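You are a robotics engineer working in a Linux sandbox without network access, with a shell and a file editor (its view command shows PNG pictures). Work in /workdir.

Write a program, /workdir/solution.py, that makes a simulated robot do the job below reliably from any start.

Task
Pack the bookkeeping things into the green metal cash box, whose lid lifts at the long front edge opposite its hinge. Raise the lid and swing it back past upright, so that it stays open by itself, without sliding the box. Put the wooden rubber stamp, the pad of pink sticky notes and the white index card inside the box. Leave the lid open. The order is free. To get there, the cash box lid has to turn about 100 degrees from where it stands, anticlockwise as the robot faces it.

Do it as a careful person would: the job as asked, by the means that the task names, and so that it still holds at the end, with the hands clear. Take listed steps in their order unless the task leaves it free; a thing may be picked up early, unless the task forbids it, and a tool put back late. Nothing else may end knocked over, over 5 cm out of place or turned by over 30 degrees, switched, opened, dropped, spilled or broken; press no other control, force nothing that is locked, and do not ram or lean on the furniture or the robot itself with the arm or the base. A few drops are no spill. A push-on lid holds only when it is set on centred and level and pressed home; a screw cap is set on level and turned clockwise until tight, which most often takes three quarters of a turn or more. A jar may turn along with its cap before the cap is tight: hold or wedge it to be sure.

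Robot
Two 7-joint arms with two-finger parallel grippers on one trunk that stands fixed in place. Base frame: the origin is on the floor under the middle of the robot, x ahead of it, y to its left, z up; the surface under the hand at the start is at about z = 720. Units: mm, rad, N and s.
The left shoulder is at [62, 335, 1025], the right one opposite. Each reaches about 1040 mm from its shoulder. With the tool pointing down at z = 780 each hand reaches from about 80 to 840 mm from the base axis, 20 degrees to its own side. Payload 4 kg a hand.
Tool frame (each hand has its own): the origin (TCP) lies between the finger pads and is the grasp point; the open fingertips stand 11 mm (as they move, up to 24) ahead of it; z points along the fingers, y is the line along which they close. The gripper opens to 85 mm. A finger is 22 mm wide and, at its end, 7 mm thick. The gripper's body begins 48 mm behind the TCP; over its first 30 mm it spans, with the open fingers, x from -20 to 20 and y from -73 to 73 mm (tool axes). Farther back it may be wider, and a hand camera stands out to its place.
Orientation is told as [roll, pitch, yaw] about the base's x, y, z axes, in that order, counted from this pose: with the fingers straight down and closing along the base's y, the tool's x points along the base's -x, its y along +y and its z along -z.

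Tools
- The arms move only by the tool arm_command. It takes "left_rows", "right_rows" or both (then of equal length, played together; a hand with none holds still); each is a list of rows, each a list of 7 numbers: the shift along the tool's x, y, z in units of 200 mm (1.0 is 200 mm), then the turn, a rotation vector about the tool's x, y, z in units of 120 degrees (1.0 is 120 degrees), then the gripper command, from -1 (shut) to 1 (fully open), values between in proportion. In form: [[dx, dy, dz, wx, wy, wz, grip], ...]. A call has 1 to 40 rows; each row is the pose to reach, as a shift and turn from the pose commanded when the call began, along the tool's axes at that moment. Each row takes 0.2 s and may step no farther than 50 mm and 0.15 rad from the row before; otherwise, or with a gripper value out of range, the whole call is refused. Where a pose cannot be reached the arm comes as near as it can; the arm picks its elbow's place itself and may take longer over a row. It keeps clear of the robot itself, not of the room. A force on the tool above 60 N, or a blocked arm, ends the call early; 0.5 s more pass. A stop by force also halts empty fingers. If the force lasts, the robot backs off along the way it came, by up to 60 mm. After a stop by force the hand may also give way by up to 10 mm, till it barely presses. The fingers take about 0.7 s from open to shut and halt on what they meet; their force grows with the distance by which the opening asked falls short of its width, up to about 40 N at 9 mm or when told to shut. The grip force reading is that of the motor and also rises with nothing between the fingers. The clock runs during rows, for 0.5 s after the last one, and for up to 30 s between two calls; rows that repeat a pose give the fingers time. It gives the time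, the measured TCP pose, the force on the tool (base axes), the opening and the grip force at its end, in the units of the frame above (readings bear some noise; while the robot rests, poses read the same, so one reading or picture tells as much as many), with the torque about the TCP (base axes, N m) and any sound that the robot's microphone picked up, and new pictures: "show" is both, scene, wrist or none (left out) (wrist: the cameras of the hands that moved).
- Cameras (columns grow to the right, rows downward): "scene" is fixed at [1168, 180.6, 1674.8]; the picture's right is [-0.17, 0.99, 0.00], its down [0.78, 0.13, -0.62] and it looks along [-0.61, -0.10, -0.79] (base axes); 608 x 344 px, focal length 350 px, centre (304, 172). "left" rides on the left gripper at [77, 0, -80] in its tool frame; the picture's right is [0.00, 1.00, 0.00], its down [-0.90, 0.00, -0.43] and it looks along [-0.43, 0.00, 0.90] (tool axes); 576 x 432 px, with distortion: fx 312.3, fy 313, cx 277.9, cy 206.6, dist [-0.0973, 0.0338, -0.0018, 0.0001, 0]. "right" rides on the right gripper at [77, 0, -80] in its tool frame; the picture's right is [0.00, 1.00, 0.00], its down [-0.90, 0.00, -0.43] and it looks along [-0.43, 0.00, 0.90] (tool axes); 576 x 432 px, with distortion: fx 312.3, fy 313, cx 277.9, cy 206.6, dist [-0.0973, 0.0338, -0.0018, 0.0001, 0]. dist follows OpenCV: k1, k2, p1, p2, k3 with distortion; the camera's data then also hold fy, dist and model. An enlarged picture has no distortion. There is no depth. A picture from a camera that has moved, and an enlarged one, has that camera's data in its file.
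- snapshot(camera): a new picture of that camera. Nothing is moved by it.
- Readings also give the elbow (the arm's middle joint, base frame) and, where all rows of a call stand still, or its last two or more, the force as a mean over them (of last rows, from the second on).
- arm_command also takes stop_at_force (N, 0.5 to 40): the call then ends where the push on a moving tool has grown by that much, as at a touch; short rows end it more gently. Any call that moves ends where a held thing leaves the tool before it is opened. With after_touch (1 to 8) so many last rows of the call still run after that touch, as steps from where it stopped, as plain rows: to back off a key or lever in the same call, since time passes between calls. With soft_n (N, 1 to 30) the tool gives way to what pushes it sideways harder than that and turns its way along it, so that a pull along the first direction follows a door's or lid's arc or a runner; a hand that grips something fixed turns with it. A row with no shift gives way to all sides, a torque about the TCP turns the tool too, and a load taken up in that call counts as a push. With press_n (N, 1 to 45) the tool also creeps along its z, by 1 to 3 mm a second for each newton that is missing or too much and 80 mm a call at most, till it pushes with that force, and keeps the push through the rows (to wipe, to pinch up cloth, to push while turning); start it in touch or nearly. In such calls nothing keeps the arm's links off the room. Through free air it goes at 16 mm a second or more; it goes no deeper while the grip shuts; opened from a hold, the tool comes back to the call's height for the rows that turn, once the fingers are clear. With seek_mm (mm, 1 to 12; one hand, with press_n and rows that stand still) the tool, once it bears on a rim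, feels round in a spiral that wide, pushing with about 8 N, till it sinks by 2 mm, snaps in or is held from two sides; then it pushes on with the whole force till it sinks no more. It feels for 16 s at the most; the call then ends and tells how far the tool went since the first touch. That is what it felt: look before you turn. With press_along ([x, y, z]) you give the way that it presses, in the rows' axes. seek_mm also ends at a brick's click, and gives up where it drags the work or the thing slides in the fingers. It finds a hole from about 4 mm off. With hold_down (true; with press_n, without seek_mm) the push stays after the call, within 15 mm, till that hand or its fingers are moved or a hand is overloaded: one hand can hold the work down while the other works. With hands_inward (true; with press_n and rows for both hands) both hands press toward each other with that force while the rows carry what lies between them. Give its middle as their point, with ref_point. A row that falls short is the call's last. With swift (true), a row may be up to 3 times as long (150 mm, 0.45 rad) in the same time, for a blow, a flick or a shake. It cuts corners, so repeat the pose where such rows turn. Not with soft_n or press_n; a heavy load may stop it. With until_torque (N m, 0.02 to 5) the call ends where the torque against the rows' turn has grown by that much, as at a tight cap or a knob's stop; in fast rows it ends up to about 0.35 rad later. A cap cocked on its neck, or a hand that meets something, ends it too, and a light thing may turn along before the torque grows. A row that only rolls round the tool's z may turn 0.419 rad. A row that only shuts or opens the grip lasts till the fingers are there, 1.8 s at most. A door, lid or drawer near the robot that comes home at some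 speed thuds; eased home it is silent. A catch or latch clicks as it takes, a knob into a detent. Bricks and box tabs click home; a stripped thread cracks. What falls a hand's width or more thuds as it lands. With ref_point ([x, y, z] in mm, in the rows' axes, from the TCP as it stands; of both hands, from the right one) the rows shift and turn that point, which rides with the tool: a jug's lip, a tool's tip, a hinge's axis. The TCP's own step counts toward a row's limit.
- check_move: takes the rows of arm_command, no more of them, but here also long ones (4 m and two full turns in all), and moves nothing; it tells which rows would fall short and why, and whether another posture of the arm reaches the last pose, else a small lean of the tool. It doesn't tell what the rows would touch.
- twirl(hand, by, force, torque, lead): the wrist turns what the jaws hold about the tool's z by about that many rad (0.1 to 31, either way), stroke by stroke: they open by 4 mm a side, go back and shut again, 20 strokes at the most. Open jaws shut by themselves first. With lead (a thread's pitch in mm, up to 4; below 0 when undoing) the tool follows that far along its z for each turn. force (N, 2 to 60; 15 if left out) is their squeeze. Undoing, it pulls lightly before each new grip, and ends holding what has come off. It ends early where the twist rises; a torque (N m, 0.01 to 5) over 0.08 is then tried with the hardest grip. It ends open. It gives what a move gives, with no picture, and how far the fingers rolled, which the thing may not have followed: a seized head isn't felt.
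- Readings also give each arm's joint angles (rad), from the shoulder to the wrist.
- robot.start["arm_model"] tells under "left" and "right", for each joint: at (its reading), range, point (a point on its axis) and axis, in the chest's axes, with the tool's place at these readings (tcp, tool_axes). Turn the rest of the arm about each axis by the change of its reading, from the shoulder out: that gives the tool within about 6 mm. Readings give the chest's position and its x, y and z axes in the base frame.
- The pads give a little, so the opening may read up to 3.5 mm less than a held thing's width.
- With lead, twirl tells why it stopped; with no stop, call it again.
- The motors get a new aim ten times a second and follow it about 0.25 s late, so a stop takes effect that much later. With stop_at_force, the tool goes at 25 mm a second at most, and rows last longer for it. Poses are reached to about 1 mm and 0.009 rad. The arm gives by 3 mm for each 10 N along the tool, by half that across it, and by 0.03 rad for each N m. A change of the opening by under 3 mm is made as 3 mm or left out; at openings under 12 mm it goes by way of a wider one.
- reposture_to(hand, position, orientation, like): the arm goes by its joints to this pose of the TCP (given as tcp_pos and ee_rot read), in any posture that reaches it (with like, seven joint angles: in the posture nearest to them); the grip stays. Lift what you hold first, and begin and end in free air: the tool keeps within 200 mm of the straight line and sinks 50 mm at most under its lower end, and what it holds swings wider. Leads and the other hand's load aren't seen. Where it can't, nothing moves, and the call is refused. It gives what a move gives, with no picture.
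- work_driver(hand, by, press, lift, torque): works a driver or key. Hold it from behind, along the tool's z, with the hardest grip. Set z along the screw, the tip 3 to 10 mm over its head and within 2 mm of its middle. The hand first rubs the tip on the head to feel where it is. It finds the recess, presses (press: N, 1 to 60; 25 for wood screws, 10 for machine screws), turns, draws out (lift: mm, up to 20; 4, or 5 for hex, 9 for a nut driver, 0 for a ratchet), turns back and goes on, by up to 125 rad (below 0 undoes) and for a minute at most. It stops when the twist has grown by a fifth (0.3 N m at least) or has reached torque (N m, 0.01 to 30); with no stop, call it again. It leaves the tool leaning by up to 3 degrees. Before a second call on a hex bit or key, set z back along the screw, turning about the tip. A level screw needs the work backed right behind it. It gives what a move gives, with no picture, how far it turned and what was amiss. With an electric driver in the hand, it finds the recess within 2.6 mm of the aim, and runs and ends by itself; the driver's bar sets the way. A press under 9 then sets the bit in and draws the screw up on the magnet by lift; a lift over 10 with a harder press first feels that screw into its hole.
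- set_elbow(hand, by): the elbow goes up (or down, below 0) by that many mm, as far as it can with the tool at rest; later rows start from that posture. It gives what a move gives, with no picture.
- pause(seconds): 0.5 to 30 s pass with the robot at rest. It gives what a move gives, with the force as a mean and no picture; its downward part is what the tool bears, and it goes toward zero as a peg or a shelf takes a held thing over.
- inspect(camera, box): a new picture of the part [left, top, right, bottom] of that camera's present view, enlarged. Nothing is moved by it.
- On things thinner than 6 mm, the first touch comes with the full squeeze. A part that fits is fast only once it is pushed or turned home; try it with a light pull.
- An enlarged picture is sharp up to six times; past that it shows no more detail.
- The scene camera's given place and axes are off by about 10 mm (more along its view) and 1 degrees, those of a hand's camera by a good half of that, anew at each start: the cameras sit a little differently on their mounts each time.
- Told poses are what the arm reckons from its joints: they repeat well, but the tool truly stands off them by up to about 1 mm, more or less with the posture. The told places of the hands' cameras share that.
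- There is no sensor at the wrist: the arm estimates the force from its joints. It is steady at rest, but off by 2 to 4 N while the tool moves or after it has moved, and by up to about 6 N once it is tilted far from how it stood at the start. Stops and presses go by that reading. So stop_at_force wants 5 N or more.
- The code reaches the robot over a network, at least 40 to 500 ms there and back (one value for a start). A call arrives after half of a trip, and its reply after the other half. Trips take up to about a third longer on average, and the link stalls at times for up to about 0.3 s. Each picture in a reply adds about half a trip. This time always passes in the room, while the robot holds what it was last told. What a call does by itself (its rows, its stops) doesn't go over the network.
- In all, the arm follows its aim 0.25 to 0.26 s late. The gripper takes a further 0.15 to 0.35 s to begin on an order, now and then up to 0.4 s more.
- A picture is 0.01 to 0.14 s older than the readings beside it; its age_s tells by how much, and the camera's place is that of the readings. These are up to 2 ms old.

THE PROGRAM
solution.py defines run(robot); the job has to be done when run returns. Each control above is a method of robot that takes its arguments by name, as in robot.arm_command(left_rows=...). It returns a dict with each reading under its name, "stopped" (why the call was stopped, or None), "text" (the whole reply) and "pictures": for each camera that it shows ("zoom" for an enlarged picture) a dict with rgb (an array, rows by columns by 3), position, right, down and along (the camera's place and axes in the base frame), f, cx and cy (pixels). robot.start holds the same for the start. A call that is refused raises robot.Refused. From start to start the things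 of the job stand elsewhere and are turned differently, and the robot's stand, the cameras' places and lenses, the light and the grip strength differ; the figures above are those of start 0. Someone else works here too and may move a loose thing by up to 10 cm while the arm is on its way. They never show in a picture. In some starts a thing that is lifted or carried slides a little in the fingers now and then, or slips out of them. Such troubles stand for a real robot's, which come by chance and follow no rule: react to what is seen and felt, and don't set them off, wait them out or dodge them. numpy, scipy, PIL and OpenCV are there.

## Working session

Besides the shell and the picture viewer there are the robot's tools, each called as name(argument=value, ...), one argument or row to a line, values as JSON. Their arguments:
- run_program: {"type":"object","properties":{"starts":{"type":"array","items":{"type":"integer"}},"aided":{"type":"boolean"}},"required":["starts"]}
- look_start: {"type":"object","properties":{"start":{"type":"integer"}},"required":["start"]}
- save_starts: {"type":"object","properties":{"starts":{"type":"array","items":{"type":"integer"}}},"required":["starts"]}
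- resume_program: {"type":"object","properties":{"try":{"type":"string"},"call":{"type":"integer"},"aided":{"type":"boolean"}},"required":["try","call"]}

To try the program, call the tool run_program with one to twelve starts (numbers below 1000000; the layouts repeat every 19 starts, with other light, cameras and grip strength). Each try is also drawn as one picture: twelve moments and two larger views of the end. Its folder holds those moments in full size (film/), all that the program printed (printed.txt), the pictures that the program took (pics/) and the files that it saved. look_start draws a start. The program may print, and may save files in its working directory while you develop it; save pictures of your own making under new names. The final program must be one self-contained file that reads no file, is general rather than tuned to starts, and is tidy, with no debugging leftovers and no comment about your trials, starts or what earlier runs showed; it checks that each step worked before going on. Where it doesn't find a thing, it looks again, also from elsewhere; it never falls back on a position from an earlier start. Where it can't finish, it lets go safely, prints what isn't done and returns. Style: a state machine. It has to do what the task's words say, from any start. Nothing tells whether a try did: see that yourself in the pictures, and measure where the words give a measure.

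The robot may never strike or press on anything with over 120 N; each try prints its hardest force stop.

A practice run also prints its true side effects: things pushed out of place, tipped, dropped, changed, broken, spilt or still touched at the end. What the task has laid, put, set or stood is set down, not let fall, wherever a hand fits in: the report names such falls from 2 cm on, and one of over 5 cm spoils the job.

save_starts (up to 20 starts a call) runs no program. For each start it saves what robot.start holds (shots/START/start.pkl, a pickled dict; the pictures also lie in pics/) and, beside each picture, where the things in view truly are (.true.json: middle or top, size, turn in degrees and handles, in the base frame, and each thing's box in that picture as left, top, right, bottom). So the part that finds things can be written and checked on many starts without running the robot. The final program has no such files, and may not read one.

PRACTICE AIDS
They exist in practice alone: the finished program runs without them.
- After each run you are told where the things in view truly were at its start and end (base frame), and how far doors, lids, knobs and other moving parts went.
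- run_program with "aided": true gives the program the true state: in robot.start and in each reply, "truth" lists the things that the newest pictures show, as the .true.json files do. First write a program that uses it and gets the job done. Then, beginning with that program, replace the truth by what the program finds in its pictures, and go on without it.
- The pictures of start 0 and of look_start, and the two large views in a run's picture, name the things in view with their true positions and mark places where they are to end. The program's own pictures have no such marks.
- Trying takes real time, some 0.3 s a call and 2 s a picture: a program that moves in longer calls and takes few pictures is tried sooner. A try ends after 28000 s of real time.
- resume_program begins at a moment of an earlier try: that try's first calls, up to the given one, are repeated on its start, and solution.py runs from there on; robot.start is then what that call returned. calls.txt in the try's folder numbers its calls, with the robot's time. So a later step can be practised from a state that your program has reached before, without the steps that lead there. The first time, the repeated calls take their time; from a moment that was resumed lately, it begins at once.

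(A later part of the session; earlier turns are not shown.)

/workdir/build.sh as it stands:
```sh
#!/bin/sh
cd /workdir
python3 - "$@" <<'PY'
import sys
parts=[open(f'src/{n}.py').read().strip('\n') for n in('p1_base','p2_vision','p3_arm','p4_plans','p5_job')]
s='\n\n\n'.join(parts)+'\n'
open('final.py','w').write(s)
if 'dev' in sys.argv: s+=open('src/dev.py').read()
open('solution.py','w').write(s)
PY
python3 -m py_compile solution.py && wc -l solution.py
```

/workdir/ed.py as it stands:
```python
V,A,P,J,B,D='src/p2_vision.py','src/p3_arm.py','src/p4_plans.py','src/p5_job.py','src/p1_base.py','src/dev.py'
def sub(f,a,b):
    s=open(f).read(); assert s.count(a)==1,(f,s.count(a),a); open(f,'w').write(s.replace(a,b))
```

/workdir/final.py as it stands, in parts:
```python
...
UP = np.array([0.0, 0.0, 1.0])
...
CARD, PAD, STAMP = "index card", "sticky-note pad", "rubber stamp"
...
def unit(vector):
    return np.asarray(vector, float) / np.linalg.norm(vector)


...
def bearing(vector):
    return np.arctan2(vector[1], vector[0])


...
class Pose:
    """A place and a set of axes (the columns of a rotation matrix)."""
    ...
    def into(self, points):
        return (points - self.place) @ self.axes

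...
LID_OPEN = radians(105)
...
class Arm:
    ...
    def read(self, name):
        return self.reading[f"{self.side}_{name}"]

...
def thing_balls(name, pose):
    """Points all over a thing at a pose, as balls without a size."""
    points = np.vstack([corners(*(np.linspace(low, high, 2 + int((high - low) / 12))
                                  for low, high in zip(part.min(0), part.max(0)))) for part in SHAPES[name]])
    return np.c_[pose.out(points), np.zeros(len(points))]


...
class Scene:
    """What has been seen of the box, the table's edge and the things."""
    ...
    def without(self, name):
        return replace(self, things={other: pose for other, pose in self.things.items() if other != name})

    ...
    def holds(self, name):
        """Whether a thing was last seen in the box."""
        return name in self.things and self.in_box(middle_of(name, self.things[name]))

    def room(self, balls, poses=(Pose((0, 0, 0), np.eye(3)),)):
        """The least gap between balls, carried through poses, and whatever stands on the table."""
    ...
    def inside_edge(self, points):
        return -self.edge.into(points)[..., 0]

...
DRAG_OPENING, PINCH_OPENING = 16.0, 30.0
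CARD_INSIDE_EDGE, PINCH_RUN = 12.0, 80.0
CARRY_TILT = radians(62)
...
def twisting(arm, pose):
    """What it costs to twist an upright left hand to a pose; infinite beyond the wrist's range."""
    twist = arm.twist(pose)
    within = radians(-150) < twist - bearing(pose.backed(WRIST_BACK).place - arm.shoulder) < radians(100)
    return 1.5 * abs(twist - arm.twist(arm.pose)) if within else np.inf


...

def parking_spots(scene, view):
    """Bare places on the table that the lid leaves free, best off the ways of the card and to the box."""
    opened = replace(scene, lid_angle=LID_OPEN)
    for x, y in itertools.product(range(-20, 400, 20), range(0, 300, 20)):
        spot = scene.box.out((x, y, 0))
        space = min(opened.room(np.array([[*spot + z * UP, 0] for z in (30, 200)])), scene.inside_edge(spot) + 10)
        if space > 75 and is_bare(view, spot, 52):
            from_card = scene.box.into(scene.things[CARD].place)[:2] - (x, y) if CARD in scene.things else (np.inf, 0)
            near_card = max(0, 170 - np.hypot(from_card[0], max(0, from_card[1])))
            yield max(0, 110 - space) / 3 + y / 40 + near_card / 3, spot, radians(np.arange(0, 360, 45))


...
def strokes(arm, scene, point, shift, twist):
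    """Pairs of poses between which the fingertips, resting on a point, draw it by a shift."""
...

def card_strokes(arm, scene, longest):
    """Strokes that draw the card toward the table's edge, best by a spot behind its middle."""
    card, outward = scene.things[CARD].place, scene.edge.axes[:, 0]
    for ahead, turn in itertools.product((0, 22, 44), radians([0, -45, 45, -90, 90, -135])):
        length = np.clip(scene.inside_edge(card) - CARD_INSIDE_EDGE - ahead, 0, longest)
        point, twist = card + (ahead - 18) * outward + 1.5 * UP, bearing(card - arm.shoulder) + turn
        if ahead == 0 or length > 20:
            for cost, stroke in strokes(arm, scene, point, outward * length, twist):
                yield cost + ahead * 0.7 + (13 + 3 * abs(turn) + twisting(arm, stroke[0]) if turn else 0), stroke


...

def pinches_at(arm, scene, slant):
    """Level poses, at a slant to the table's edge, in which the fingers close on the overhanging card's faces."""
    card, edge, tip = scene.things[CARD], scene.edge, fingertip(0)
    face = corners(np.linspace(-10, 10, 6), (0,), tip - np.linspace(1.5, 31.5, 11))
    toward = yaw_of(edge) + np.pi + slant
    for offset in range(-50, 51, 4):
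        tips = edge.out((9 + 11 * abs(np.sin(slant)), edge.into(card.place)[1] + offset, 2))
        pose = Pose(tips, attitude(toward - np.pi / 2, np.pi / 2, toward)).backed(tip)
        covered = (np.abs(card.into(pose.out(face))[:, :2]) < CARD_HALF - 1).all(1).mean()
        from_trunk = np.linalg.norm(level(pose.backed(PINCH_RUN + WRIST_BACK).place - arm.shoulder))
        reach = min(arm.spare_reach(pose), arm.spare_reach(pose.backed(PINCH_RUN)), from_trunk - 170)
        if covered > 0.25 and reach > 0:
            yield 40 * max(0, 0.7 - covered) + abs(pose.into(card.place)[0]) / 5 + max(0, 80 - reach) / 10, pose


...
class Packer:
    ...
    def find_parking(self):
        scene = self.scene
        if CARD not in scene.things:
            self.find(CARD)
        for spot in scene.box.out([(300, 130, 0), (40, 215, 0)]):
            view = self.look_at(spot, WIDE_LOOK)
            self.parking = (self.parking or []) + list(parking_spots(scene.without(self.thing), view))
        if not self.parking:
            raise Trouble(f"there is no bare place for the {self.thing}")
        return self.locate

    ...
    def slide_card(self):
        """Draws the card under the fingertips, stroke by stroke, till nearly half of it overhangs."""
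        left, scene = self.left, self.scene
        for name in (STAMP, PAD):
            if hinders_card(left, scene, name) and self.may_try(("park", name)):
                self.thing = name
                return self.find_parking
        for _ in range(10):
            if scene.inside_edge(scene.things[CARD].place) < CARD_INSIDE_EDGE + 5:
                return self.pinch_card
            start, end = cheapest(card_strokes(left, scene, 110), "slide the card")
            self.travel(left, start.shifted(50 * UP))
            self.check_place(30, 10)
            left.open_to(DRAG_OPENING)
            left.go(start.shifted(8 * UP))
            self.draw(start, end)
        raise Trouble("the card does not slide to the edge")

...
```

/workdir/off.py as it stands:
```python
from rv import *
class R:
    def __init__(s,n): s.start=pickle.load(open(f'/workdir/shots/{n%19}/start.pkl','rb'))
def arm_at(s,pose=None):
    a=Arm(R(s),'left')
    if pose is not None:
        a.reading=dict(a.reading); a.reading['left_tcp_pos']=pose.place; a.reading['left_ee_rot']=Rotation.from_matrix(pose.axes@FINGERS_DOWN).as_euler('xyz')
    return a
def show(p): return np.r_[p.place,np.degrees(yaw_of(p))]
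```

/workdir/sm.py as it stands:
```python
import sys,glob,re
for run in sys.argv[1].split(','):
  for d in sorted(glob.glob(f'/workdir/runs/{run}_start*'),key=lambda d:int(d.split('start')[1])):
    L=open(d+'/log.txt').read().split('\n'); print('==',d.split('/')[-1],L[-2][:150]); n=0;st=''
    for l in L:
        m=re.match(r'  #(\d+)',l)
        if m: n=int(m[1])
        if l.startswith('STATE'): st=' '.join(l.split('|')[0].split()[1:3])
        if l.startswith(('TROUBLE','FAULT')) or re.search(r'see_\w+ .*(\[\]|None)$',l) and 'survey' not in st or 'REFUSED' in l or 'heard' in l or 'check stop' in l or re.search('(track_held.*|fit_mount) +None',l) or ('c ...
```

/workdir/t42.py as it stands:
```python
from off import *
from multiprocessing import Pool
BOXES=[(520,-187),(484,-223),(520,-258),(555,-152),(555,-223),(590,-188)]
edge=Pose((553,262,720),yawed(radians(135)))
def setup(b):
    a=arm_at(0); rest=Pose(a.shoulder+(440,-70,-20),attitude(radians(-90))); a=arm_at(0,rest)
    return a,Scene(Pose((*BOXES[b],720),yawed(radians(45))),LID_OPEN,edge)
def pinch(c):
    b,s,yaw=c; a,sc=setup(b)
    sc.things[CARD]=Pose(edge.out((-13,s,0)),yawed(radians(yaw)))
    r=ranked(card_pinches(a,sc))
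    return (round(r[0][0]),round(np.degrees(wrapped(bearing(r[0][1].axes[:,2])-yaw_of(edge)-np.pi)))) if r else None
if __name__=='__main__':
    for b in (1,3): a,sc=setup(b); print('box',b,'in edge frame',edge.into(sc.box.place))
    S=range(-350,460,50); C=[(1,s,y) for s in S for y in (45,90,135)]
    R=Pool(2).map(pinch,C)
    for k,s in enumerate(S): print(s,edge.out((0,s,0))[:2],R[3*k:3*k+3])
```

run_program(
  starts=[141,144,142,146,164,165,166,167,168,169,170,171],
  aided=true,
)

```text
start 141: the program ran to its end; ended at 427 s after 224 calls; force stops 0; side effects: none; picture: runs/052_start141/film.png
truly, at the start (base frame, mm): cash box lid middle [518.0, -189.0, 796.0], turned to -0.0 degrees (shut 0.0, open 105.0); rubber stamp middle [658.0, 146.0, 759.0], turned -121.0 degrees; sticky notes middle [561.0, 194.0, 725.0], turned 112.0 degrees; index card middle [763.0, 353.0, 721.0], turned -150.0 degrees; cash box middle [520.0, -187.0, 746.0], turned -45.0 degrees
truly, at the end (base frame, mm): cash box lid middle [612.0, -96.0, 854.0], turned to 105.0 degrees (shut 0.0, open 105.0); rubber stamp middle [441.0, -138.0, 763.0], turned -135.0 degrees; cash box top [520.0, -187.0, 724.0], turned -45.0 degrees; sticky notes middle [519.0, -158.0, 729.0], turned -45.0 degrees; index card middle [549.0, -220.0, 732.0], turned -110.0 degrees; cash box middle [520.0, -187.0, 746.0], turned -45.0 degrees
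truly, parts that move: cash box lid turns from 0 (shut) to 105 (open) degrees: -0 at the start, -0 to 105 on the way, 105 at the end
lay_card: fault
pinch_card: it found no way there; nothing moved
lay_card: there is no free way for the left hand
The lid is open and all three things are in the box.

start 144: the program ran to its end; ended at 490 s after 261 calls; force stops 0; side effects: none; picture: runs/052_start144/film.png
truly, at the start (base frame, mm): cash box lid middle [518.0, -189.0, 796.0], turned to -0.0 degrees (shut 0.0, open 105.0); rubber stamp middle [564.0, -46.0, 759.0], turned 78.0 degrees; sticky notes middle [414.0, 23.0, 725.0], turned 106.0 degrees; index card middle [647.0, 228.0, 721.0], turned -153.0 degrees
truly, at the end (base frame, mm): cash box lid middle [612.0, -96.0, 854.0], turned to 105.0 degrees (shut 0.0, open 105.0); rubber stamp middle [434.0, -176.0, 763.0], turned 135.0 degrees; cash box top [520.0, -187.0, 724.0], turned -45.0 degrees; sticky notes middle [519.0, -162.0, 729.0], turned 45.0 degrees; index card middle [557.0, -226.0, 731.0], turned -119.0 degrees; cash box middle [520.0, -187.0, 746.0], turned -45.0 degrees
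truly, parts that move: cash box lid turns from 0 (shut) to 105 (open) degrees: -0 at the start, -0 to 105 on the way, 105 at the end
grasp: the sticky-note pad is not where it was
lay_card: fault
The lid is open and all three things are in the box.

start 142: the program ran to its end; ended at 390 s after 224 calls; force stops 0; side effects: none; picture: runs/052_start142/film.png
truly, at the start (base frame, mm): cash box lid middle [518.0, -189.0, 796.0], turned to -0.0 degrees (shut 0.0, open 105.0); rubber stamp middle [647.0, 61.0, 759.0], turned 34.0 degrees; sticky notes middle [348.0, 1.0, 725.0], turned -117.0 degrees; index card middle [728.0, 334.0, 721.0], turned -111.0 degrees; cash box middle [520.0, -187.0, 746.0], turned -45.0 degrees
truly, at the end (base frame, mm): cash box lid middle [612.0, -96.0, 854.0], turned to 105.0 degrees (shut 0.0, open 105.0); rubber stamp middle [442.0, -165.0, 763.0], turned -44.0 degrees; cash box top [520.0, -187.0, 724.0], turned -45.0 degrees; sticky notes middle [520.0, -157.0, 729.0], turned 134.0 degrees; index card middle [562.0, -229.0, 729.0], turned -129.0 degrees; cash box middle [520.0, -187.0, 746.0], turned -45.0 degrees
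truly, parts that move: cash box lid turns from 0 (shut) to 105 (open) degrees: -0 at the start, -0 to 105 on the way, 105 at the end
grasp: the sticky-note pad is not where it was
lay_card: stopped in row 6 (left hand): the held thing left the tool; the commanded pose is now the measured one
The lid is open and all three things are in the box.

start 146: the program ran to its end; ended at 478 s after 247 calls; force stops 0; side effects: none; picture: runs/052_start146/film.png
truly, at the start (base frame, mm): cash box lid middle [518.0, -189.0, 796.0], turned to -0.0 degrees (shut 0.0, open 105.0); rubber stamp middle [597.0, 167.0, 759.0], turned 125.0 degrees; sticky notes middle [535.0, 82.0, 725.0], turned -60.0 degrees; index card middle [725.0, 401.0, 721.0], turned 47.0 degrees; cash box middle [520.0, -187.0, 746.0], turned -45.0 degrees
truly, at the end (base frame, mm): cash box lid middle [612.0, -95.0, 854.0], turned to 105.0 degrees (shut 0.0, open 105.0); rubber stamp middle [441.0, -166.0, 763.0], turned 134.0 degrees; cash box top [520.0, -187.0, 724.0], turned -45.0 degrees; sticky notes middle [520.0, -158.0, 729.0], turned -135.0 degrees; index card middle [549.0, -219.0, 732.0], turned 70.0 degrees; cash box middle [520.0, -187.0, 746.0], turned -45.0 degrees
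truly, parts that move: cash box lid turns from 0 (shut) to 105 (open) degrees: -0 at the start, -0 to 105 on the way, 105 at the end
slide_card: the index card is not where it was
lay_card: fault
The lid is open and all three things are in the box.

start 164: the program ran to its end; ended at 299 s after 184 calls; force stops 0; side effects: none; picture: runs/052_start164/film.png
truly, at the start (base frame, mm): cash box lid middle [483.0, -224.0, 796.0], turned to -0.0 degrees (shut 0.0, open 105.0); rubber stamp middle [575.0, -5.0, 759.0], turned 18.0 degrees; sticky notes middle [453.0, 34.0, 725.0], turned 92.0 degrees; index card middle [718.0, 226.0, 721.0], turned 97.0 degrees; cash box middle [484.0, -223.0, 746.0], turned -45.0 degrees
truly, at the end (base frame, mm): cash box lid middle [576.0, -131.0, 854.0], turned to 105.0 degrees (shut 0.0, open 105.0); rubber stamp middle [407.0, -182.0, 763.0], turned -135.0 degrees; cash box top [484.0, -223.0, 724.0], turned -45.0 degrees; sticky notes middle [472.0, -207.0, 729.0], turned 45.0 degrees; index card middle [511.0, -255.0, 732.0], turned 135.0 degrees; cash box middle [484.0, -223.0, 746.0], turned -45.0 degrees
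truly, parts that move: cash box lid turns from 0 (shut) to 105 (open) degrees: -0 at the start, -0 to 105 on the way, 105 at the end
grasp: the sticky-note pad is not where it was
lay_card: fault
The lid is open and all three things are in the box.

start 165: the program ran to its end; ended at 396 s after 182 calls; force stops 0; side effects: none; picture: runs/052_start165/film.png
truly, at the start (base frame, mm): cash box lid middle [518.0, -189.0, 796.0], turned to -0.0 degrees (shut 0.0, open 105.0); rubber stamp middle [597.0, 167.0, 759.0], turned 125.0 degrees; sticky notes middle [535.0, 82.0, 725.0], turned -60.0 degrees; index card middle [725.0, 401.0, 721.0], turned 47.0 degrees; cash box middle [520.0, -187.0, 746.0], turned -45.0 degrees
truly, at the end (base frame, mm): cash box lid middle [612.0, -95.0, 854.0], turned to 105.0 degrees (shut 0.0, open 105.0); rubber stamp middle [442.0, -165.0, 763.0], turned 135.0 degrees; cash box top [520.0, -187.0, 724.0], turned -45.0 degrees; sticky notes middle [520.0, -158.0, 729.0], turned -45.0 degrees; index card middle [549.0, -219.0, 732.0], turned 70.0 degrees; cash box middle [520.0, -187.0, 746.0], turned -45.0 degrees
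truly, parts that move: cash box lid turns from 0 (shut) to 105 (open) degrees: -0 at the start, -0 to 105 on the way, 105 at the end
lay_card: fault
The lid is open and all three things are in the box.

start 166: the program ran to its end; ended at 528 s after 351 calls; force stops 0; side effects: none; picture: runs/052_start166/film.png
truly, at the start (base frame, mm): cash box lid middle [483.0, -224.0, 796.0], turned to -0.0 degrees (shut 0.0, open 105.0); rubber stamp middle [557.0, 201.0, 759.0], turned -130.0 degrees; sticky notes middle [578.0, -4.0, 725.0], turned -18.0 degrees; index card middle [726.0, 355.0, 721.0], turned -172.0 degrees; cash box middle [484.0, -223.0, 746.0], turned -45.0 degrees
truly, at the end (base frame, mm): cash box lid middle [576.0, -131.0, 854.0], turned to 105.0 degrees (shut 0.0, open 105.0); rubber stamp middle [405.0, -172.0, 763.0], turned -135.0 degrees; cash box top [484.0, -223.0, 724.0], turned -45.0 degrees; sticky notes middle [483.0, -194.0, 729.0], turned -135.0 degrees; index card middle [305.0, -3.0, 721.0], turned -145.0 degrees; cash box middle [484.0, -223.0, 746.0], turned -45.0 degrees
truly, parts that move: cash box lid turns from 0 (shut) to 105 (open) degrees: -0 at the start, -0 to 105 on the way, 105 at the end
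lay_card: fault
pinch_card: there is no room to take the card
pinch_card: there is no room to take the card
pinch_card: there is no room to take the card
pinch_card: there is no room to take the card
pinch_card: there is no room to take the card
pinch_card: there is no room to take the card
pinch_card: there is no room to take the card
Not done: the index card was not seen in the box

start 167: the program ran to its end; ended at 368 s after 205 calls; force stops 0; side effects: none; picture: runs/052_start167/film.png
truly, at the start (base frame, mm): cash box lid middle [553.0, -154.0, 796.0], turned to -0.0 degrees (shut 0.0, open 105.0); rubber stamp middle [457.0, 37.0, 759.0], turned -104.0 degrees; sticky notes middle [565.0, 220.0, 725.0], turned -93.0 degrees; index card middle [776.0, 235.0, 721.0], turned -17.0 degrees
truly, at the end (base frame, mm): cash box lid middle [647.0, -60.0, 854.0], turned to 105.0 degrees (shut 0.0, open 105.0); rubber stamp middle [476.0, -130.0, 763.0], turned -44.0 degrees; cash box top [555.0, -152.0, 724.0], turned -45.0 degrees; sticky notes middle [554.0, -122.0, 729.0], turned 135.0 degrees; index card middle [582.0, -178.0, 732.0], turned -46.0 degrees; cash box middle [555.0, -152.0, 746.0], turned -45.0 degrees
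truly, parts that move: cash box lid turns from 0 (shut) to 105 (open) degrees: -0 at the start, -0 to 105 on the way, 105 at the end
lay_card: fault
The lid is open and all three things are in the box.

start 168: the program ran to its end; ended at 328 s after 211 calls; force stops 0; side effects: none; picture: runs/052_start168/film.png
truly, at the start (base frame, mm): cash box lid middle [483.0, -224.0, 796.0], turned to -0.0 degrees (shut 0.0, open 105.0); rubber stamp middle [535.0, -47.0, 759.0], turned -173.0 degrees; sticky notes middle [577.0, 71.0, 725.0], turned 58.0 degrees; index card middle [728.0, 315.0, 721.0], turned -82.0 degrees; cash box middle [484.0, -223.0, 746.0], turned -45.0 degrees
truly, at the end (base frame, mm): cash box lid middle [576.0, -131.0, 854.0], turned to 105.0 degrees (shut 0.0, open 105.0); rubber stamp middle [407.0, -171.0, 763.0], turned -135.0 degrees; cash box top [484.0, -223.0, 724.0], turned -45.0 degrees; sticky notes middle [457.0, -222.0, 729.0], turned -135.0 degrees; index card middle [504.0, -252.0, 733.0], turned -42.0 degrees; cash box middle [484.0, -223.0, 746.0], turned -45.0 degrees
truly, parts that move: cash box lid turns from 0 (shut) to 105 (open) degrees: -0 at the start, -0 to 105 on the way, 105 at the end
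grasp: the sticky-note pad is not where it was
lay_card: fault
The lid is open and all three things are in the box.

start 169: the program ran to its end; ended at 409 s after 261 calls; force stops 0; side effects: none; picture: runs/052_start169/film.png
truly, at the start (base frame, mm): cash box lid middle [589.0, -189.0, 796.0], turned to -0.0 degrees (shut 0.0, open 105.0); rubber stamp middle [687.0, 30.0, 759.0], turned -134.0 degrees; sticky notes middle [527.0, 44.0, 725.0], turned -130.0 degrees; index card middle [750.0, 277.0, 721.0], turned 9.0 degrees; cash box middle [590.0, -188.0, 746.0], turned -45.0 degrees
truly, at the end (base frame, mm): cash box lid middle [682.0, -96.0, 854.0], turned to 105.0 degrees (shut 0.0, open 105.0); rubber stamp middle [503.0, -142.0, 763.0], turned -135.0 degrees; cash box top [590.0, -187.0, 724.0], turned -45.0 degrees; sticky notes middle [573.0, -157.0, 729.0], turned 135.0 degrees; index card middle [635.0, -233.0, 725.0], turned 44.0 degrees; cash box middle [590.0, -187.0, 746.0], turned -45.0 degrees
truly, parts that move: cash box lid turns from 0 (shut) to 105 (open) degrees: -0 at the start, -0 to 105 on the way, 105 at the end
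lay_card: fault
The lid is open and all three things are in the box.

start 170: the program ran to its end; ended at 535 s after 282 calls; force stops 0; side effects: none; picture: runs/052_start170/film.png
truly, at the start (base frame, mm): cash box lid middle [518.0, -189.0, 796.0], turned to -0.0 degrees (shut 0.0, open 105.0); rubber stamp middle [607.0, 30.0, 759.0], turned -99.0 degrees; sticky notes middle [448.0, 37.0, 725.0], turned -44.0 degrees; index card middle [745.0, 218.0, 721.0], turned -28.0 degrees; cash box middle [520.0, -187.0, 746.0], turned -45.0 degrees
truly, at the end (base frame, mm): cash box lid middle [612.0, -95.0, 854.0], turned to 105.0 degrees (shut 0.0, open 105.0); rubber stamp middle [433.0, -175.0, 763.0], turned -45.0 degrees; cash box top [520.0, -187.0, 724.0], turned -45.0 degrees; sticky notes middle [519.0, -159.0, 729.0], turned -135.0 degrees; index card middle [540.0, -224.0, 750.0], turned -168.0 degrees; cash box middle [520.0, -187.0, 746.0], turned -45.0 degrees
truly, parts that move: cash box lid turns from 0 (shut) to 105 (open) degrees: -0 at the start, -0 to 105 on the way, 105 at the end
lay_card: fault
lay_card: stopped in row 8 (left hand): the held thing left the tool; the commanded pose is now the measured one
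lay_card: there is no free way for the left hand
lay_card: there is no free way for the left hand
The lid is open and all three things are in the box.

start 171: the program ran to its end; ended at 358 s after 189 calls; force stops 0; side effects: none; picture: runs/052_start171/film.png
truly, at the start (base frame, mm): cash box lid middle [518.0, -189.0, 796.0], turned to -0.0 degrees (shut 0.0, open 105.0); rubber stamp middle [726.0, 149.0, 759.0], turned -41.0 degrees; sticky notes middle [483.0, 151.0, 725.0], turned -131.0 degrees; index card middle [846.0, 315.0, 721.0], turned 91.0 degrees; cash box middle [520.0, -187.0, 746.0], turned -45.0 degrees
truly, at the end (base frame, mm): cash box lid middle [612.0, -96.0, 854.0], turned to 105.0 degrees (shut 0.0, open 105.0); rubber stamp middle [441.0, -161.0, 763.0], turned -46.0 degrees; cash box top [520.0, -187.0, 724.0], turned -45.0 degrees; sticky notes middle [519.0, -155.0, 729.0], turned 136.0 degrees; index card middle [538.0, -209.0, 733.0], turned 107.0 degrees; cash box middle [520.0, -187.0, 746.0], turned -45.0 degrees
truly, parts that move: cash box lid turns from 0 (shut) to 105 (open) degrees: -0 at the start, -0 to 105 on the way, 105 at the end
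lay_card: fault
The lid is open and all three things are in the box.
```

```bash
cd /workdir; python3 sm.py 052 c | grep -A22 "start170\|start141" | cut -c1-170; awk '/STATE pinch_card/{n++} n>=3' runs/052_start170/log.txt | head -52 | cut -c1-300
```

```text
== 052_start141 END cpu 76.737901878 {'box': 1, 'survey': 1, 'lid': 1, 'sticky-note pad': 1, 'index card': 3, 'recover': 3, ('put', 'index card'): 1, 'rubber stamp': 
   49 set_down sticky-note |  carry sticky-note pad len 312 z 22.0 32.0 21.0 inside 58.0 twist [ 23. -135.] cpu 0.3
   54 set_down sticky-note |  carry sticky-note pad len 261 z 21.0 71.0 36.0 inside 74.0 twist [-135. -135.] cpu 0.9
   100 lay_card index |  carry index card len 524 z 61.0 70.0 51.0 inside 71.0 twist [-145. -137.] cpu 0.2
   103 lay_card index | FAULT drop index card [ 42.4 168.2 51.4]
   106 lay_card index | TROUBLE lay_card fault
   135 pinch_card index |  #135 reposture_to REFUSED it found no way there; nothing moved
   156 pinch_card index |  #156 check stop left hand would fall short: row 1, 2, 3 (row 1: joint 4 at its end (1 is at the shoulder); short by 354.0 mm and 
   157 pinch_card index |  #157 check stop left hand would fall short: row 1, 2, 3 (row 1: joint 4 at its end (1 is at the shoulder); short by 341.0 mm and 
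   158 pinch_card index |  #158 check stop left hand would fall short: row 1, 2, 3 (row 1: joint 4 at its end (1 is at the shoulder); short by 372.0 mm and 
   159 pinch_card index |  #159 check stop left hand would fall short: row 1, 2, 3 (row 1: joint 4 at its end (1 is at the shoulder); short by 390.0 mm and 
   160 pinch_card index |  #160 check stop left hand would fall short: row 2, 3 (row 2: the arm would meet the robot's body; short by 39.0 mm and 0.0 rad; a
   168 lay_card index | TROUBLE lay_card there is no free way for the left hand
   170 lay_card index |  carry index card len 134 z 87.0 89.0 61.0 inside 69.0 twist [-165. -114.] cpu 1.1
   173 lay_card index |  carry index card len 291 z 62.0 128.0 103.0 inside 112.0 twist [-114. -116.] cpu 1.1
   204 set_down rubber |  carry rubber stamp len 490 z 56.0 56.0 53.0 inside 24.0 twist [-23. -38.] cpu 5.4
   208 set_down rubber |  carry rubber stamp len 168 z 52.0 112.0 72.0 inside 135.0 twist [-38. -38.] cpu 0.9
== 052_start142 END cpu 42.761926199 {'box': 1, 'survey': 1, 'lid': 1, 'sticky-note pad': 2, ('find anew', 'sticky-note pad'): 1, 'recover': 2, 'index card': 2, 'rubb
   46 grasp sticky-note | TROUBLE grasp the sticky-note pad is not where it was
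   72 set_down sticky-note |  carry sticky-note pad len 43 z 21.0 21.0 21.0 inside 74.0 twist [ -28. -135.] cpu 0.0
   76 set_down sticky-note |  carry sticky-note pad len 262 z 21.0 71.0 36.0 inside 75.0 twist [-135. -135.] cpu 0.9
   126 lay_card index |  carry index card len 555 z 64.0 64.0 50.0 inside 72.0 twist [-110. -135.] cpu 0.1
   128 lay_card index | TROUBLE lay_card stopped in row 6 (left hand): the held thing left the tool; the commanded pose is now the measured one
--
== 052_start170 END cpu 121.165942364 {'box': 1, 'survey': 1, ('park', 'rubber stamp'): 1, ('park', 'sticky-note pad'): 1, 'lid': 1, 'sticky-note pad': 1, 'index card
   20 find_parking rubber |  see_table_edge None
   42 set_down rubber |  carry rubber stamp len 87 z 57.0 57.0 57.0 inside 207.0 twist [-45. -36.] cpu 0.0
   73 set_down sticky-note |  carry sticky-note pad len 129 z 21.0 21.0 21.0 inside 88.0 twist [46. 45.] cpu 0.0
   113 set_down sticky-note |  carry sticky-note pad len 263 z 21.0 21.0 21.0 inside 57.0 twist [ -45. -135.] cpu 1.2
   117 set_down sticky-note |  carry sticky-note pad len 261 z 21.0 71.0 36.0 inside 78.0 twist [-135. -135.] cpu 0.8
   129 locate index |  see_table_edge None
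   162 lay_card index |  carry index card len 494 z 58.0 98.0 72.0 inside 72.0 twist [-115. -135.] cpu 0.3
   165 lay_card index | FAULT drop index card [224.8 175.9 82.6]
   168 lay_card index | TROUBLE lay_card fault
   170 lay_card index |  carry index card len 241 z 113.0 123.0 72.0 inside 113.0 twist [-124. -135.] cpu 0.2
   173 lay_card index |  carry index card len 286 z 71.0 138.0 113.0 inside 122.0 twist [-135. -134.] cpu 1.3
   175 lay_card index | TROUBLE lay_card stopped in row 8 (left hand): the held thing left the tool; the commanded pose is now the measured one
   184 check index |  see_sheet index card []
   184 check index |  see_colour_in_box index card None
   188 check index |  see_colour_in_box index card None
   211 pinch_card index |  #211 check stop left hand would fall short: row 1, 2, 3 (row 1: joint 4 at its end (1 is at the shoulder); short by 389.0 mm and 
   212 pinch_card index |  #212 check stop left hand would fall short: row 1, 2, 3 (row 1: joint 4 at its end (1 is at the shoulder); short by 363.0 mm and 
   213 pinch_card index |  #213 check stop left hand would fall short: row 1, 2, 3 (row 1: joint 4 at its end (1 is at the shoulder); short by 403.0 mm and 
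   214 pinch_card index |  #214 check stop left hand would fall short: row 1, 2, 3 (row 1: joint 4 at its end (1 is at the shoulder); short by 358.0 mm and 
   215 pinch_card index |  #215 check stop left hand would fall short: row 1, 2, 3 (row 1: joint 4 at its end (1 is at the shoulder); short by 423.0 mm and 
   216 pinch_card index |  #216 check stop left hand would fall short: row 2 (row 2: the arm would meet the robot's body; short by 23.0 mm and 0.0 rad; anot
   225 lay_card index | TROUBLE lay_card there is no free way for the left hand
```

View /workdir/runs/052_start170/film.png

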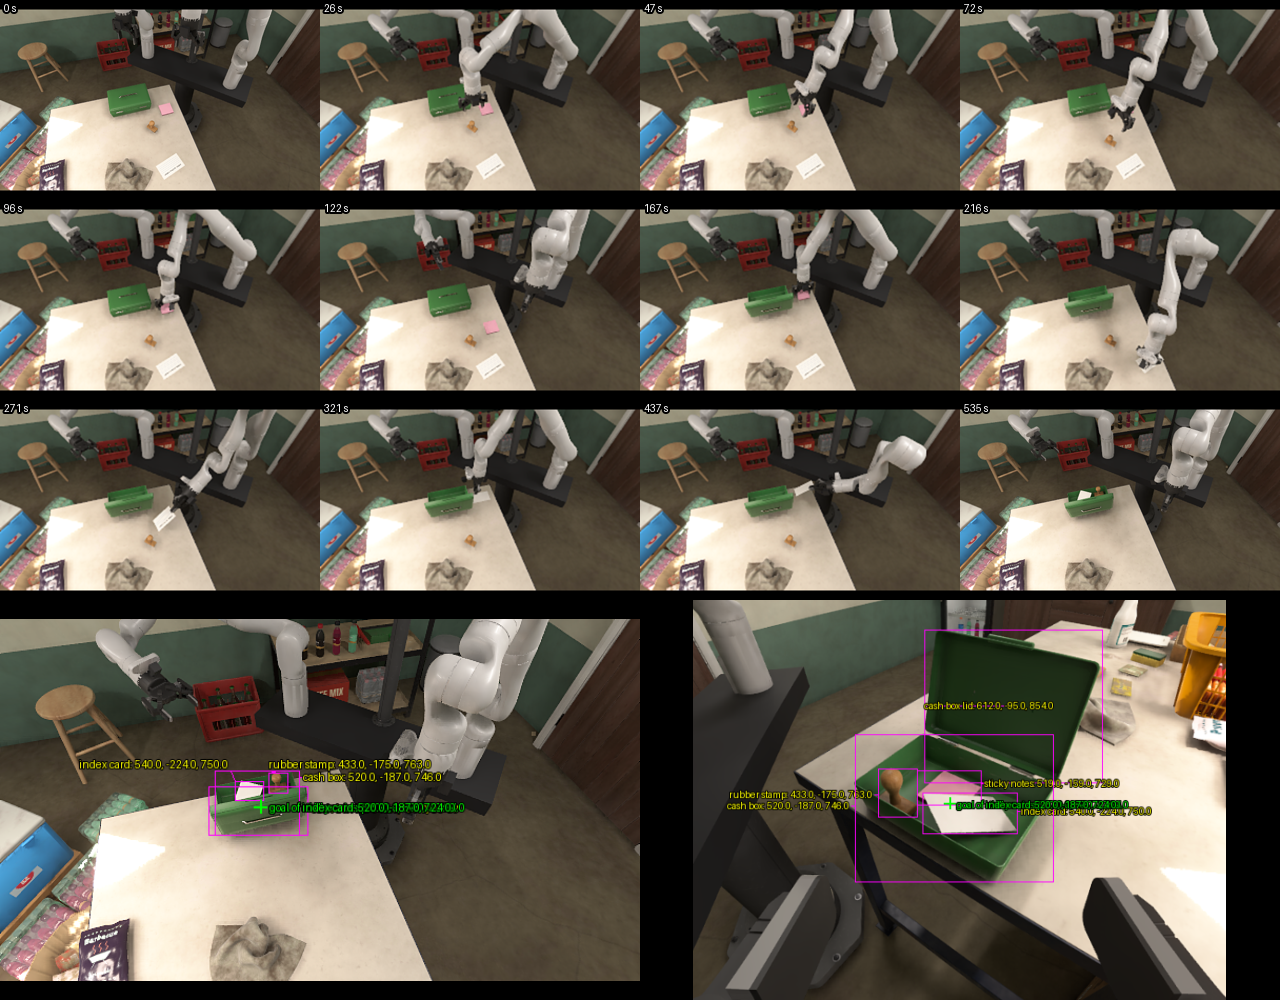

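```bash
cd /workdir; awk '/STATE pinch_card/{n++} n>=2' runs/052_start170/log.txt | grep -v "check stop" | head -48 | cut -c1-300; python3 t44.py 052
```

```text
STATE pinch_card index card | box [ 519.8 -187.3  720.    44.9] 105.0 edge [311.9  21.1 720.  134.8] {'rubber': array([689. ,  66.8, 720. ,  89.1]), 'sticky': array([ 520.5, -160.3,  724. ,   45.1]), 'index ': array([321.9,  11. , 720. , 133.9])}
  #209 arm_ l n=12 t 338.9 [502.6, 264.8, 1006.3] F [0.4, 0.1, 0.1] w 85.2 0.0 q [0.21, 0.36, 0.09, 1.54, -0.04, 1.24, 1.46]  
  #210 repo l n=0 t 349.6 [602.8, 429.9, 1000.0] F [-0.1, 0.5, 1.1] w 85.2 0.0 q [-0.68, 0.9, 0.14, 1.83, 1.52, -1.67, 1.15]  
  #218 arm_ l n=3 t 355.4 [602.9, 429.8, 1000.0] F [-0.2, 0.5, 1.1] w 30.4 0.0 q [-0.68, 0.9, 0.14, 1.83, 1.52, -1.66, 1.15]  
  #219 arm_ l n=12 t 359.3 [300.3, 150.8, 842.1] F [-1.7, 0.0, 3.3] w 30.4 0.1 q [-0.52, 1.41, 0.08, 2.38, 1.91, -1.42, 2.21]  
  #220 arm_ l n=1 t 360.9 [297.4, 150.9, 842.2] F [0.1, -0.2, 2.9] w 30.4 0.0 q [-0.52, 1.41, 0.08, 2.39, 1.91, -1.41, 2.22]  
  #221 arm_ l n=4 t 362.4 [299.0, 151.5, 721.5] F [-2.6, -1.2, 2.0] w 30.4 0.1 q [-0.52, 1.71, 0.06, 2.09, 1.88, -1.42, 2.22]  
  #222 arm_ l n=20 stop_at t 367.1 [312.2, 73.4, 722.1] F [-2.2, 1.0, 2.3] w 30.4 0.1 q [-0.39, 1.74, -0.11, 2.14, 1.67, -1.33, 2.29]  
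  #223 arm_ l n=3 t 369.0 [312.3, 73.3, 722.3] F [-2.1, 1.2, 3.2] w 2.4 29.9 q [-0.39, 1.74, -0.11, 2.14, 1.67, -1.33, 2.28]  
  #224 arm_ l n=3 t 370.3 [311.9, 73.4, 743.2] F [-1.1, 0.7, 0.8] w 2.4 29.6 q [-0.39, 1.7, -0.12, 2.19, 1.66, -1.32, 2.31]  
  #225 arm_ l n=5 t 371.9 [355.2, 29.5, 802.3] F [-1.1, -0.2, 2.4] w 2.4 30.1 q [-0.12, 1.11, -0.26, 2.45, 1.1, -1.04, 2.08]  
STATE lay_card index card | box [ 519.8 -187.3  720.    44.9] 105.0 edge [311.9  21.1 720.  134.8] {'rubber': array([689. ,  66.8, 720. ,  89.1]), 'sticky': array([ 520.5, -160.3,  724. ,   45.1]), 'index ': array([321.9,  11. , 720. , 133.9])}
TROUBLE lay_card there is no free way for the left hand
STATE recover index card | box [ 519.8 -187.3  720.    44.9] 105.0 edge [311.9  21.1 720.  134.8] {'rubber': array([689. ,  66.8, 720. ,  89.1]), 'sticky': array([ 520.5, -160.3,  724. ,   45.1]), 'index ': array([321.9,  11. , 720. , 133.9])}
  #226 paus l n=0 t 403.6 [355.3, 29.8, 801.9] F [-1.2, -0.2, 2.1] w 2.4 29.6 q [-0.12, 1.11, -0.26, 2.45, 1.11, -1.04, 2.08]  
  #227 arm_ l n=3 t 404.9 [354.8, 30.0, 832.8] F [-0.2, 0.6, 2.2] w 2.4 29.9 q [-0.13, 1.01, -0.29, 2.48, 1.12, -1.0, 2.0]  
STATE lay_card index card | box [ 519.8 -187.3  720.    44.9] 105.0 edge [311.9  21.1 720.  134.8] {'rubber': array([689. ,  66.8, 720. ,  89.1]), 'sticky': array([ 520.5, -160.3,  724. ,   45.1]), 'index ': array([321.9,  11. , 720. , 133.9])}
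TROUBLE lay_card there is no free way for the left hand
STATE recover index card | box [ 519.8 -187.3  720.    44.9] 105.0 edge [311.9  21.1 720.  134.8] {'rubber': array([689. ,  66.8, 720. ,  89.1]), 'sticky': array([ 520.5, -160.3,  724. ,   45.1]), 'index ': array([321.9,  11. , 720. , 133.9])}
  #228 paus l n=0 t 436.6 [354.8, 29.9, 832.6] F [-0.1, 0.7, 2.2] w 2.4 30.4 q [-0.13, 1.01, -0.29, 2.48, 1.12, -1.0, 2.0]  
  #229 arm_ l n=3 t 437.9 [354.9, 29.6, 862.6] F [-0.7, 0.7, 1.0] w 2.4 30.2 q [-0.15, 0.9, -0.33, 2.5, 1.15, -0.96, 1.9]  
STATE lay_card index card | box [ 519.8 -187.3  720.    44.9] 105.0 edge [311.9  21.1 720.  134.8] {'rubber': array([689. ,  66.8, 720. ,  89.1]), 'sticky': array([ 520.5, -160.3,  724. ,   45.1]), 'index ': array([321.9,  11. , 720. , 133.9])}
      carry index card len 152 z 115.0 115.0 79.0 inside 70.0 twist [-170. -120.] cpu 0.2
  #231 arm_ l n=16 t 442.8 [378.5, -45.2, 853.1] F [-0.6, -0.5, -0.1] w 2.4 29.9 q [1.74, 0.68, 0.89, 2.07, -0.43, 0.24, 1.42]  
  #232 snap right [('cash box l', [612.0, -95.0, 854.0], 105.0, None), ('rubber sta', [687.0, 66.0, 759.0], -90.0, 0), ('sticky not', [519.0, -159.0, 729.0], -135.0, 0), ('index card', [408.0, -53.0, 799.0], -149.0, 119), ('cash box', [520.0, -187.0, 746.0], -45.0, 0)]
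      track_box  (0.98, array([ 522.3, -181.1,  720. ,   45.3]), 105.0)
      carry index card len 285 z 79.0 153.0 113.0 inside 121.0 twist [-120. -115.] cpu 2.1
  #234 arm_ l n=12 t 453.5 [501.3, -201.5, 866.5] F [-0.7, 1.4, 0.6] w 2.4 30.0 q [0.94, 0.87, -0.27, 1.78, 2.1, 0.82, -0.91]  
  #235 snap right [('cash box l', [612.0, -95.0, 854.0], 105.0, None), ('rubber sta', [687.0, 66.0, 759.0], -90.0, 0), ('sticky not', [519.0, -159.0, 729.0], -135.0, 0), ('index card', [548.0, -225.0, 833.0], -166.0, 148), ('cash box', [520.0, -187.0, 746.0], -45.0, 0)]
      track_held index card [-1.7 -0.  -1.9  0.5]
  #236 arm_ l n=1 t 455.1 [502.8, -203.5, 866.6] F [-1.0, 1.7, 1.0] w 2.4 29.2 q [0.94, 0.87, -0.27, 1.78, 2.11, 0.83, -0.92]  
  #237 arm_ l n=14 stop_at t 458.6 [502.0, -204.8, 799.1] F [-2.1, 2.3, -0.5] w 2.4 29.5 q [0.96, 1.02, -0.25, 1.75, 2.22, 0.89, -1.05]  
  #238 arm_ l n=13 t 461.9 [476.4, -193.3, 784.0] F [0.1, 1.6, 0.3] w 70.4 0.0 q [0.9, 0.93, -0.28, 1.67, 1.74, 0.58, -0.56]  
  #239 arm_ l n=4 t 463.4 [462.0, -185.4, 812.8] F [-0.8, 1.3, -0.8] w 70.4 0.1 q [0.9, 0.85, -0.3, 1.72, 1.68, 0.59, -0.52]  
  #240 arm_ l n=4 t 464.9 [462.3, -185.1, 879.7] F [-2.0, 1.8, -1.2] w 70.0 0.0 q [0.86, 0.74, -0.36, 1.69, 1.44, 0.62, -0.25]  
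  #242 arm_ l n=25 t 470.8 [602.0, 264.1, 1005.7] F [-0.4, 0.0, -0.3] w 85.2 0.1 q [-0.86, 0.51, -1.13, 1.92, 0.64, 0.36, 1.42]  
  #243 repo l n=0 t 475.4 [503.0, 264.8, 1005.4] F [0.0, 1.2, 0.6] w 85.2 0.1 q [0.3, 0.36, 0.23, 1.55, -0.09, 1.24, 1.52]  
STATE check index card | box [ 519.8 -187.3  720.    44.9] 105.0 edge [311.9  21.1 720.  134.8] {'rubber': array([689. ,  66.8, 720. ,  89.1]), 'sticky': array([ 520.5, -160.3,  724. ,   45.1]), 'index ': array([ 548.3, -225.1,  724. ,   44.9])}
  #245 arm_ l n=23 t 480.9 [515.7, -185.3, 837.4] F [-0.7, 0.3, -0.3] w 85.2 0.1 q [0.95, 0.83, 0.19, 1.38, -0.29, 0.54, 0.22]  
  #246 arm_ l n=1 t 481.8 [512.8, -184.2, 837.9] F [-1.3, 0.6, 0.7] w 85.2 0.1 q [0.95, 0.83, 0.19, 1.4, -0.28, 0.51, 0.23]  
  #247 snap left [('cash box l', [612.0, -95.0, 854.0], 105.0, None), ('rubber sta', [687.0, 66.0, 759.0], -90.0, 0), ('sticky not', [519.0, -159.0, 729.0], -135.0, 0), ('index card', [540.0, -224.0, 750.0], -168.0, 157), ('cash box', [520.0, -187.0, 746.0], -45.0, 0)]
      see_sheet index card []
      see_colour_in_box index card [ 530.9 -231.9  720.    44.9]
STATE locate rubber stamp | box [ 519.8 -187.3  720.    44.9] 105.0 edge [311.9  21.1 720.  134.8] {'rubber': array([689. ,  66.8, 720. ,  89.1]), 'sticky': array([ 520.5, -160.3,  724. ,   45.1]), 'index ': array([ 530.9, -231.9,  720. ,   44.9])}
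  #249 arm_ l n=21 t 488.2 [640.6, 87.2, 878.0] F [-1.2, 0.8, -0.1] w 85.2 0.0 q [0.56, 0.67, 0.27, 1.59, -0.37, 0.51, 0.31]  
  #250 snap left [('cash box l', [612.0, -95.0, 854.0], 105.0, None), ('rubber sta', [687.0, 66.0, 759.0], -90.0, 0), ('sticky not', [519.0, -159.0, 729.0], -135.0, 0), ('index card', [540.0, -224.0, 750.0], -168.0, 157), ('cash box', [520.0, -187.0, 746.0], -45.0, 0)]
      see_solid rubber stamp [(0.96, array([689.2,  66.8, 720. ,  89.2]), 1.0)]
STATE grasp rubber stamp | box [ 519.8 -187.3  720.    44.9] 105.0 edge [311.9  21.1 720.  134.8] {'sticky': array([ 520.5, -160.3,  724. ,   45.1]), 'index ': array([ 530.9, -231.9,  720. ,   44.9]), 'rubber': array([689.2,  66.8, 720. ,  89.2])}
052_start141 96 centre 31 tilt 50 cornersz [ 3.  3. 61. 61.] grip [30. 52.] sq 60 lastz 58 room [30, 28, 23, 16, 3] cardroom 10
052_start142 53 centre 25 tilt 38 cornersz [ 3.  3. 50. 50.] grip [37. 40.] sq 83 lastz 62 room [9, 10, 10, 11, 9] cardroom 8
052_start144 81 centre 31 tilt 49 cornersz [ 3.  3. 61. 61.] grip [18. 51.] sq 71 lastz 61 room [41, 30, 23, 16, 9] cardroom 6
052_start146 95 centre 31 tilt 50 cornersz [ 3.  3. 61. 61.] grip [31. 52.] sq 60 lastz 58 room [30, 28, 23, 16, 3] cardroom 10
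052_start164 63 centre 38 tilt 32 cornersz [ 3. 10. 69. 76.] grip [58. 10.] sq 10 lastz 60 room [9, 13, 18, 17, 10] cardroom 10
052_start165 189 centre 52 tilt 50 cornersz [  3.  52.  53. 102.] grip [31. 53.] sq 60 lastz 60 room [61, 53, 39, 25, 11] cardroom 3
052_start167 59 centre 41 tilt 38 cornersz [ 3.  3. 81. 81.] grip [52. -1.] sq -2 lastz 60 room [27, 26, 26, 19, 11] cardroom 12
052_start168 66 centre 40 tilt 32 cornersz [ 3. 18. 65. 81.] grip [50. 22.] sq 22 lastz 60 room [15, 16, 19, 16, 11] cardroom 10
052_start169 81 centre 31 tilt 50 cornersz [ 3.  3. 61. 61.] grip [ 5. 54.] sq 73 lastz 62 room [18, 12, 7, 5, 4] cardroom 12
052_start170 101 centre 41 tilt 32 cornersz [ 3. 26. 59. 81.] grip [ 52. -36.] sq -34 lastz 60 room [13, 16, 14, 11, 6] cardroom 8
052_start171 78 centre 40 tilt 32 cornersz [ 3. 30. 52. 80.] grip [36. 37.] sq 43 lastz 60 room [10, 12, 17, 14, 6] cardroom 12
```

```bash
cd /workdir; python3 - <<'E'
from ed import *
s=open(P).read()
i=s.index('def card_strokes('); j=s.index('def pinches_at(')
s=s[:i]+'''def card_course(arm, scene):
    """The shift that brings the card to the table's edge, far enough from the trunk for a level hand."""
    card, shoulder = scene.edge.into(np.array([scene.things[CARD].place, arm.shoulder]))
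    return scene.edge.axes @ (-CARD_INSIDE_EDGE - card[0], min(0, shoulder[1] - CARD_FROM_SHOULDER - card[1]), 0)


def card_strokes(arm, scene, longest):
    """Strokes that draw the card along its course, best by a spot behind its middle, and stay on the table."""
    card, outward, course = scene.things[CARD].place, scene.edge.axes[:, 0], card_course(arm, scene)
    for ahead, turn in itertools.product((0, 22, 44), radians([0, -45, 45, -90, 90, -135])):
        shift = course * min(1 - ahead / max(course @ outward, 1), longest / np.linalg.norm(course))
        point, twist = card + (ahead - 18) * outward + 1.5 * UP, bearing(card - arm.shoulder) + turn
        if ahead == 0 or shift @ unit(course) > 20:
            for cost, stroke in strokes(arm, scene, point, shift, twist):
                yield cost + ahead * 0.7 + (13 + 3 * abs(turn) + twisting(arm, stroke[0]) if turn else 0), stroke


def hinders_card(arm, scene, name):
    """Whether a thing on the table stands in the way of the card or of the hand that draws it."""
    if name not in scene.things or scene.holds(name):
        return False
    card, only = scene.things[CARD], Scene(things={name: scene.things[name]})
    way = [Pose(shift + 4 * UP, np.eye(3)) for shift in np.linspace(0, card_course(arm, scene), 12)]
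    with_it, clear = (min(cost for cost, _ in card_strokes(arm, case, np.inf)) for case in (scene, scene.without(name)))
    return only.room(thing_balls(CARD, card), way) < 8 or with_it > clear + 12


'''+s[j:]
open(P,'w').write(s)
sub(P,"CARD_INSIDE_EDGE, PINCH_RUN = 12.0, 80.0","CARD_INSIDE_EDGE, CARD_FROM_SHOULDER, PINCH_RUN = 12.0, 240.0, 80.0")
sub(P,'''def parking_spots(scene, view):''','''def parking_spots(arm, scene, view):''')
sub(P,'''    opened = replace(scene, lid_angle=LID_OPEN)
    for x, y in itertools.product(range(-20, 400, 20), range(0, 300, 20)):''','''    opened = replace(scene, lid_angle=LID_OPEN)
    card_way = scene.things[CARD].place + np.linspace(0, card_course(arm, scene), 12) if CARD in scene.things else []
    for x, y in itertools.product(range(-20, 400, 20), range(0, 300, 20)):''')
sub(P,'''            from_card = scene.box.into(scene.things[CARD].place)[:2] - (x, y) if CARD in scene.things else (np.inf, 0)
            near_card = max(0, 170 - np.hypot(from_card[0], max(0, from_card[1])))
''','''            near_card = 170 - min([170, *(np.linalg.norm(place - spot) for place in card_way)])
''')
sub(J,"parking_spots(scene.without(self.thing), view)","parking_spots(self.left, scene.without(self.thing), view)")
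sub(J,'''            if scene.inside_edge(scene.things[CARD].place) < CARD_INSIDE_EDGE + 5:
''','''            outward, along, _ = card_course(left, scene) @ scene.edge.axes
            if outward < 5 and abs(along) < 40:
''')
E
cat t43.py
```

```text
from t42 import *
def stroke(c):
    b,x,y=c; a,sc=setup(b); p=sc.box.out((x,y,0))
    if sc.inside_edge(p)<17: return '   '
    if abs(x)<84+38 and y<125+38: return '  #'
    sc.things[CARD]=Pose(p,yawed(0))
    r=ranked(card_strokes(a,sc,110)); v=ranked(viewpoints(a,sc,p,CLOSE_LOOK,()))
    return '  v' if not v else f'{r[0][0]:3.0f}' if r else '  X'
if __name__=='__main__':
    X=range(-100,300,25); Y=range(65,260,25)
    for b in (1,5):
        R=Pool(2).map(stroke,[(b,x,y) for y in Y for x in X]); print('box',b,'x:',list(X))
        for k,y in enumerate(Y): print(f'{y:4d}',' '.join(R[k*len(X):(k+1)*len(X)]))
```

```bash
cd /workdir; time python3 t43.py; ./build.sh dev; awk 'length>120' final.py
```

```text
box 1 x: [-100, -75, -50, -25, 0, 25, 50, 75, 100, 125, 150, 175, 200, 225, 250, 275]
  65   #   #   #   #   #   #   #   #   #   v   v   v  25  21   1   1
  90   #   #   #   #   #   #   #   #   #   X   v  27  25  21   1   1
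 115   #   #   #   #   #   #   #   #   #   X  75  27  23  21   1   1
 140   #   #   #   #   #   #   #   #   #  50  49  27  20   6   1   1
 165  18  18  18  20  21  21  22  22  26  28  28  24   7   4   1   1
 190   2   1   1   4   6   6   7   7   7   8   8   7   5   1   1   1
 215   1   1   1   3   4   4   6   6   6   6   6   6   3   1   1   1
 240   1   1   1   1   3   3   4   4   4   4   4   4   1   1   1   1
box 5 x: [-100, -75, -50, -25, 0, 25, 50, 75, 100, 125, 150, 175, 200, 225, 250, 275]
  65   #   #   #   #   #   #   #   #   #   v   v   v  35  21   3   3
  90   #   #   #   #   #   #   #   #   #   X   v  31  29  21   1   1
 115   #   #   #   #   #   #   #   #   #   X  72  27  25  20   1   1
 140   #   #   #   #   #   #   #   #   #  48  48  27  24   7   1   1
 165  17  17  17  18  18  20  21  22  26  28  28  24  11   4   1   1
 190   1   1   1   3   4   4   6   7   7   8   8   7   4   1   1   1
 215   1   1   1   1   3   3   4   6   6   6   6   6   3   1   1   1
 240   1   1   1   1   1   3   3   4   4   4   4   1   1   1   1   1
1864 solution.py
real	0m7.957s
user	0m14.769s
sys	0m0.391s
```

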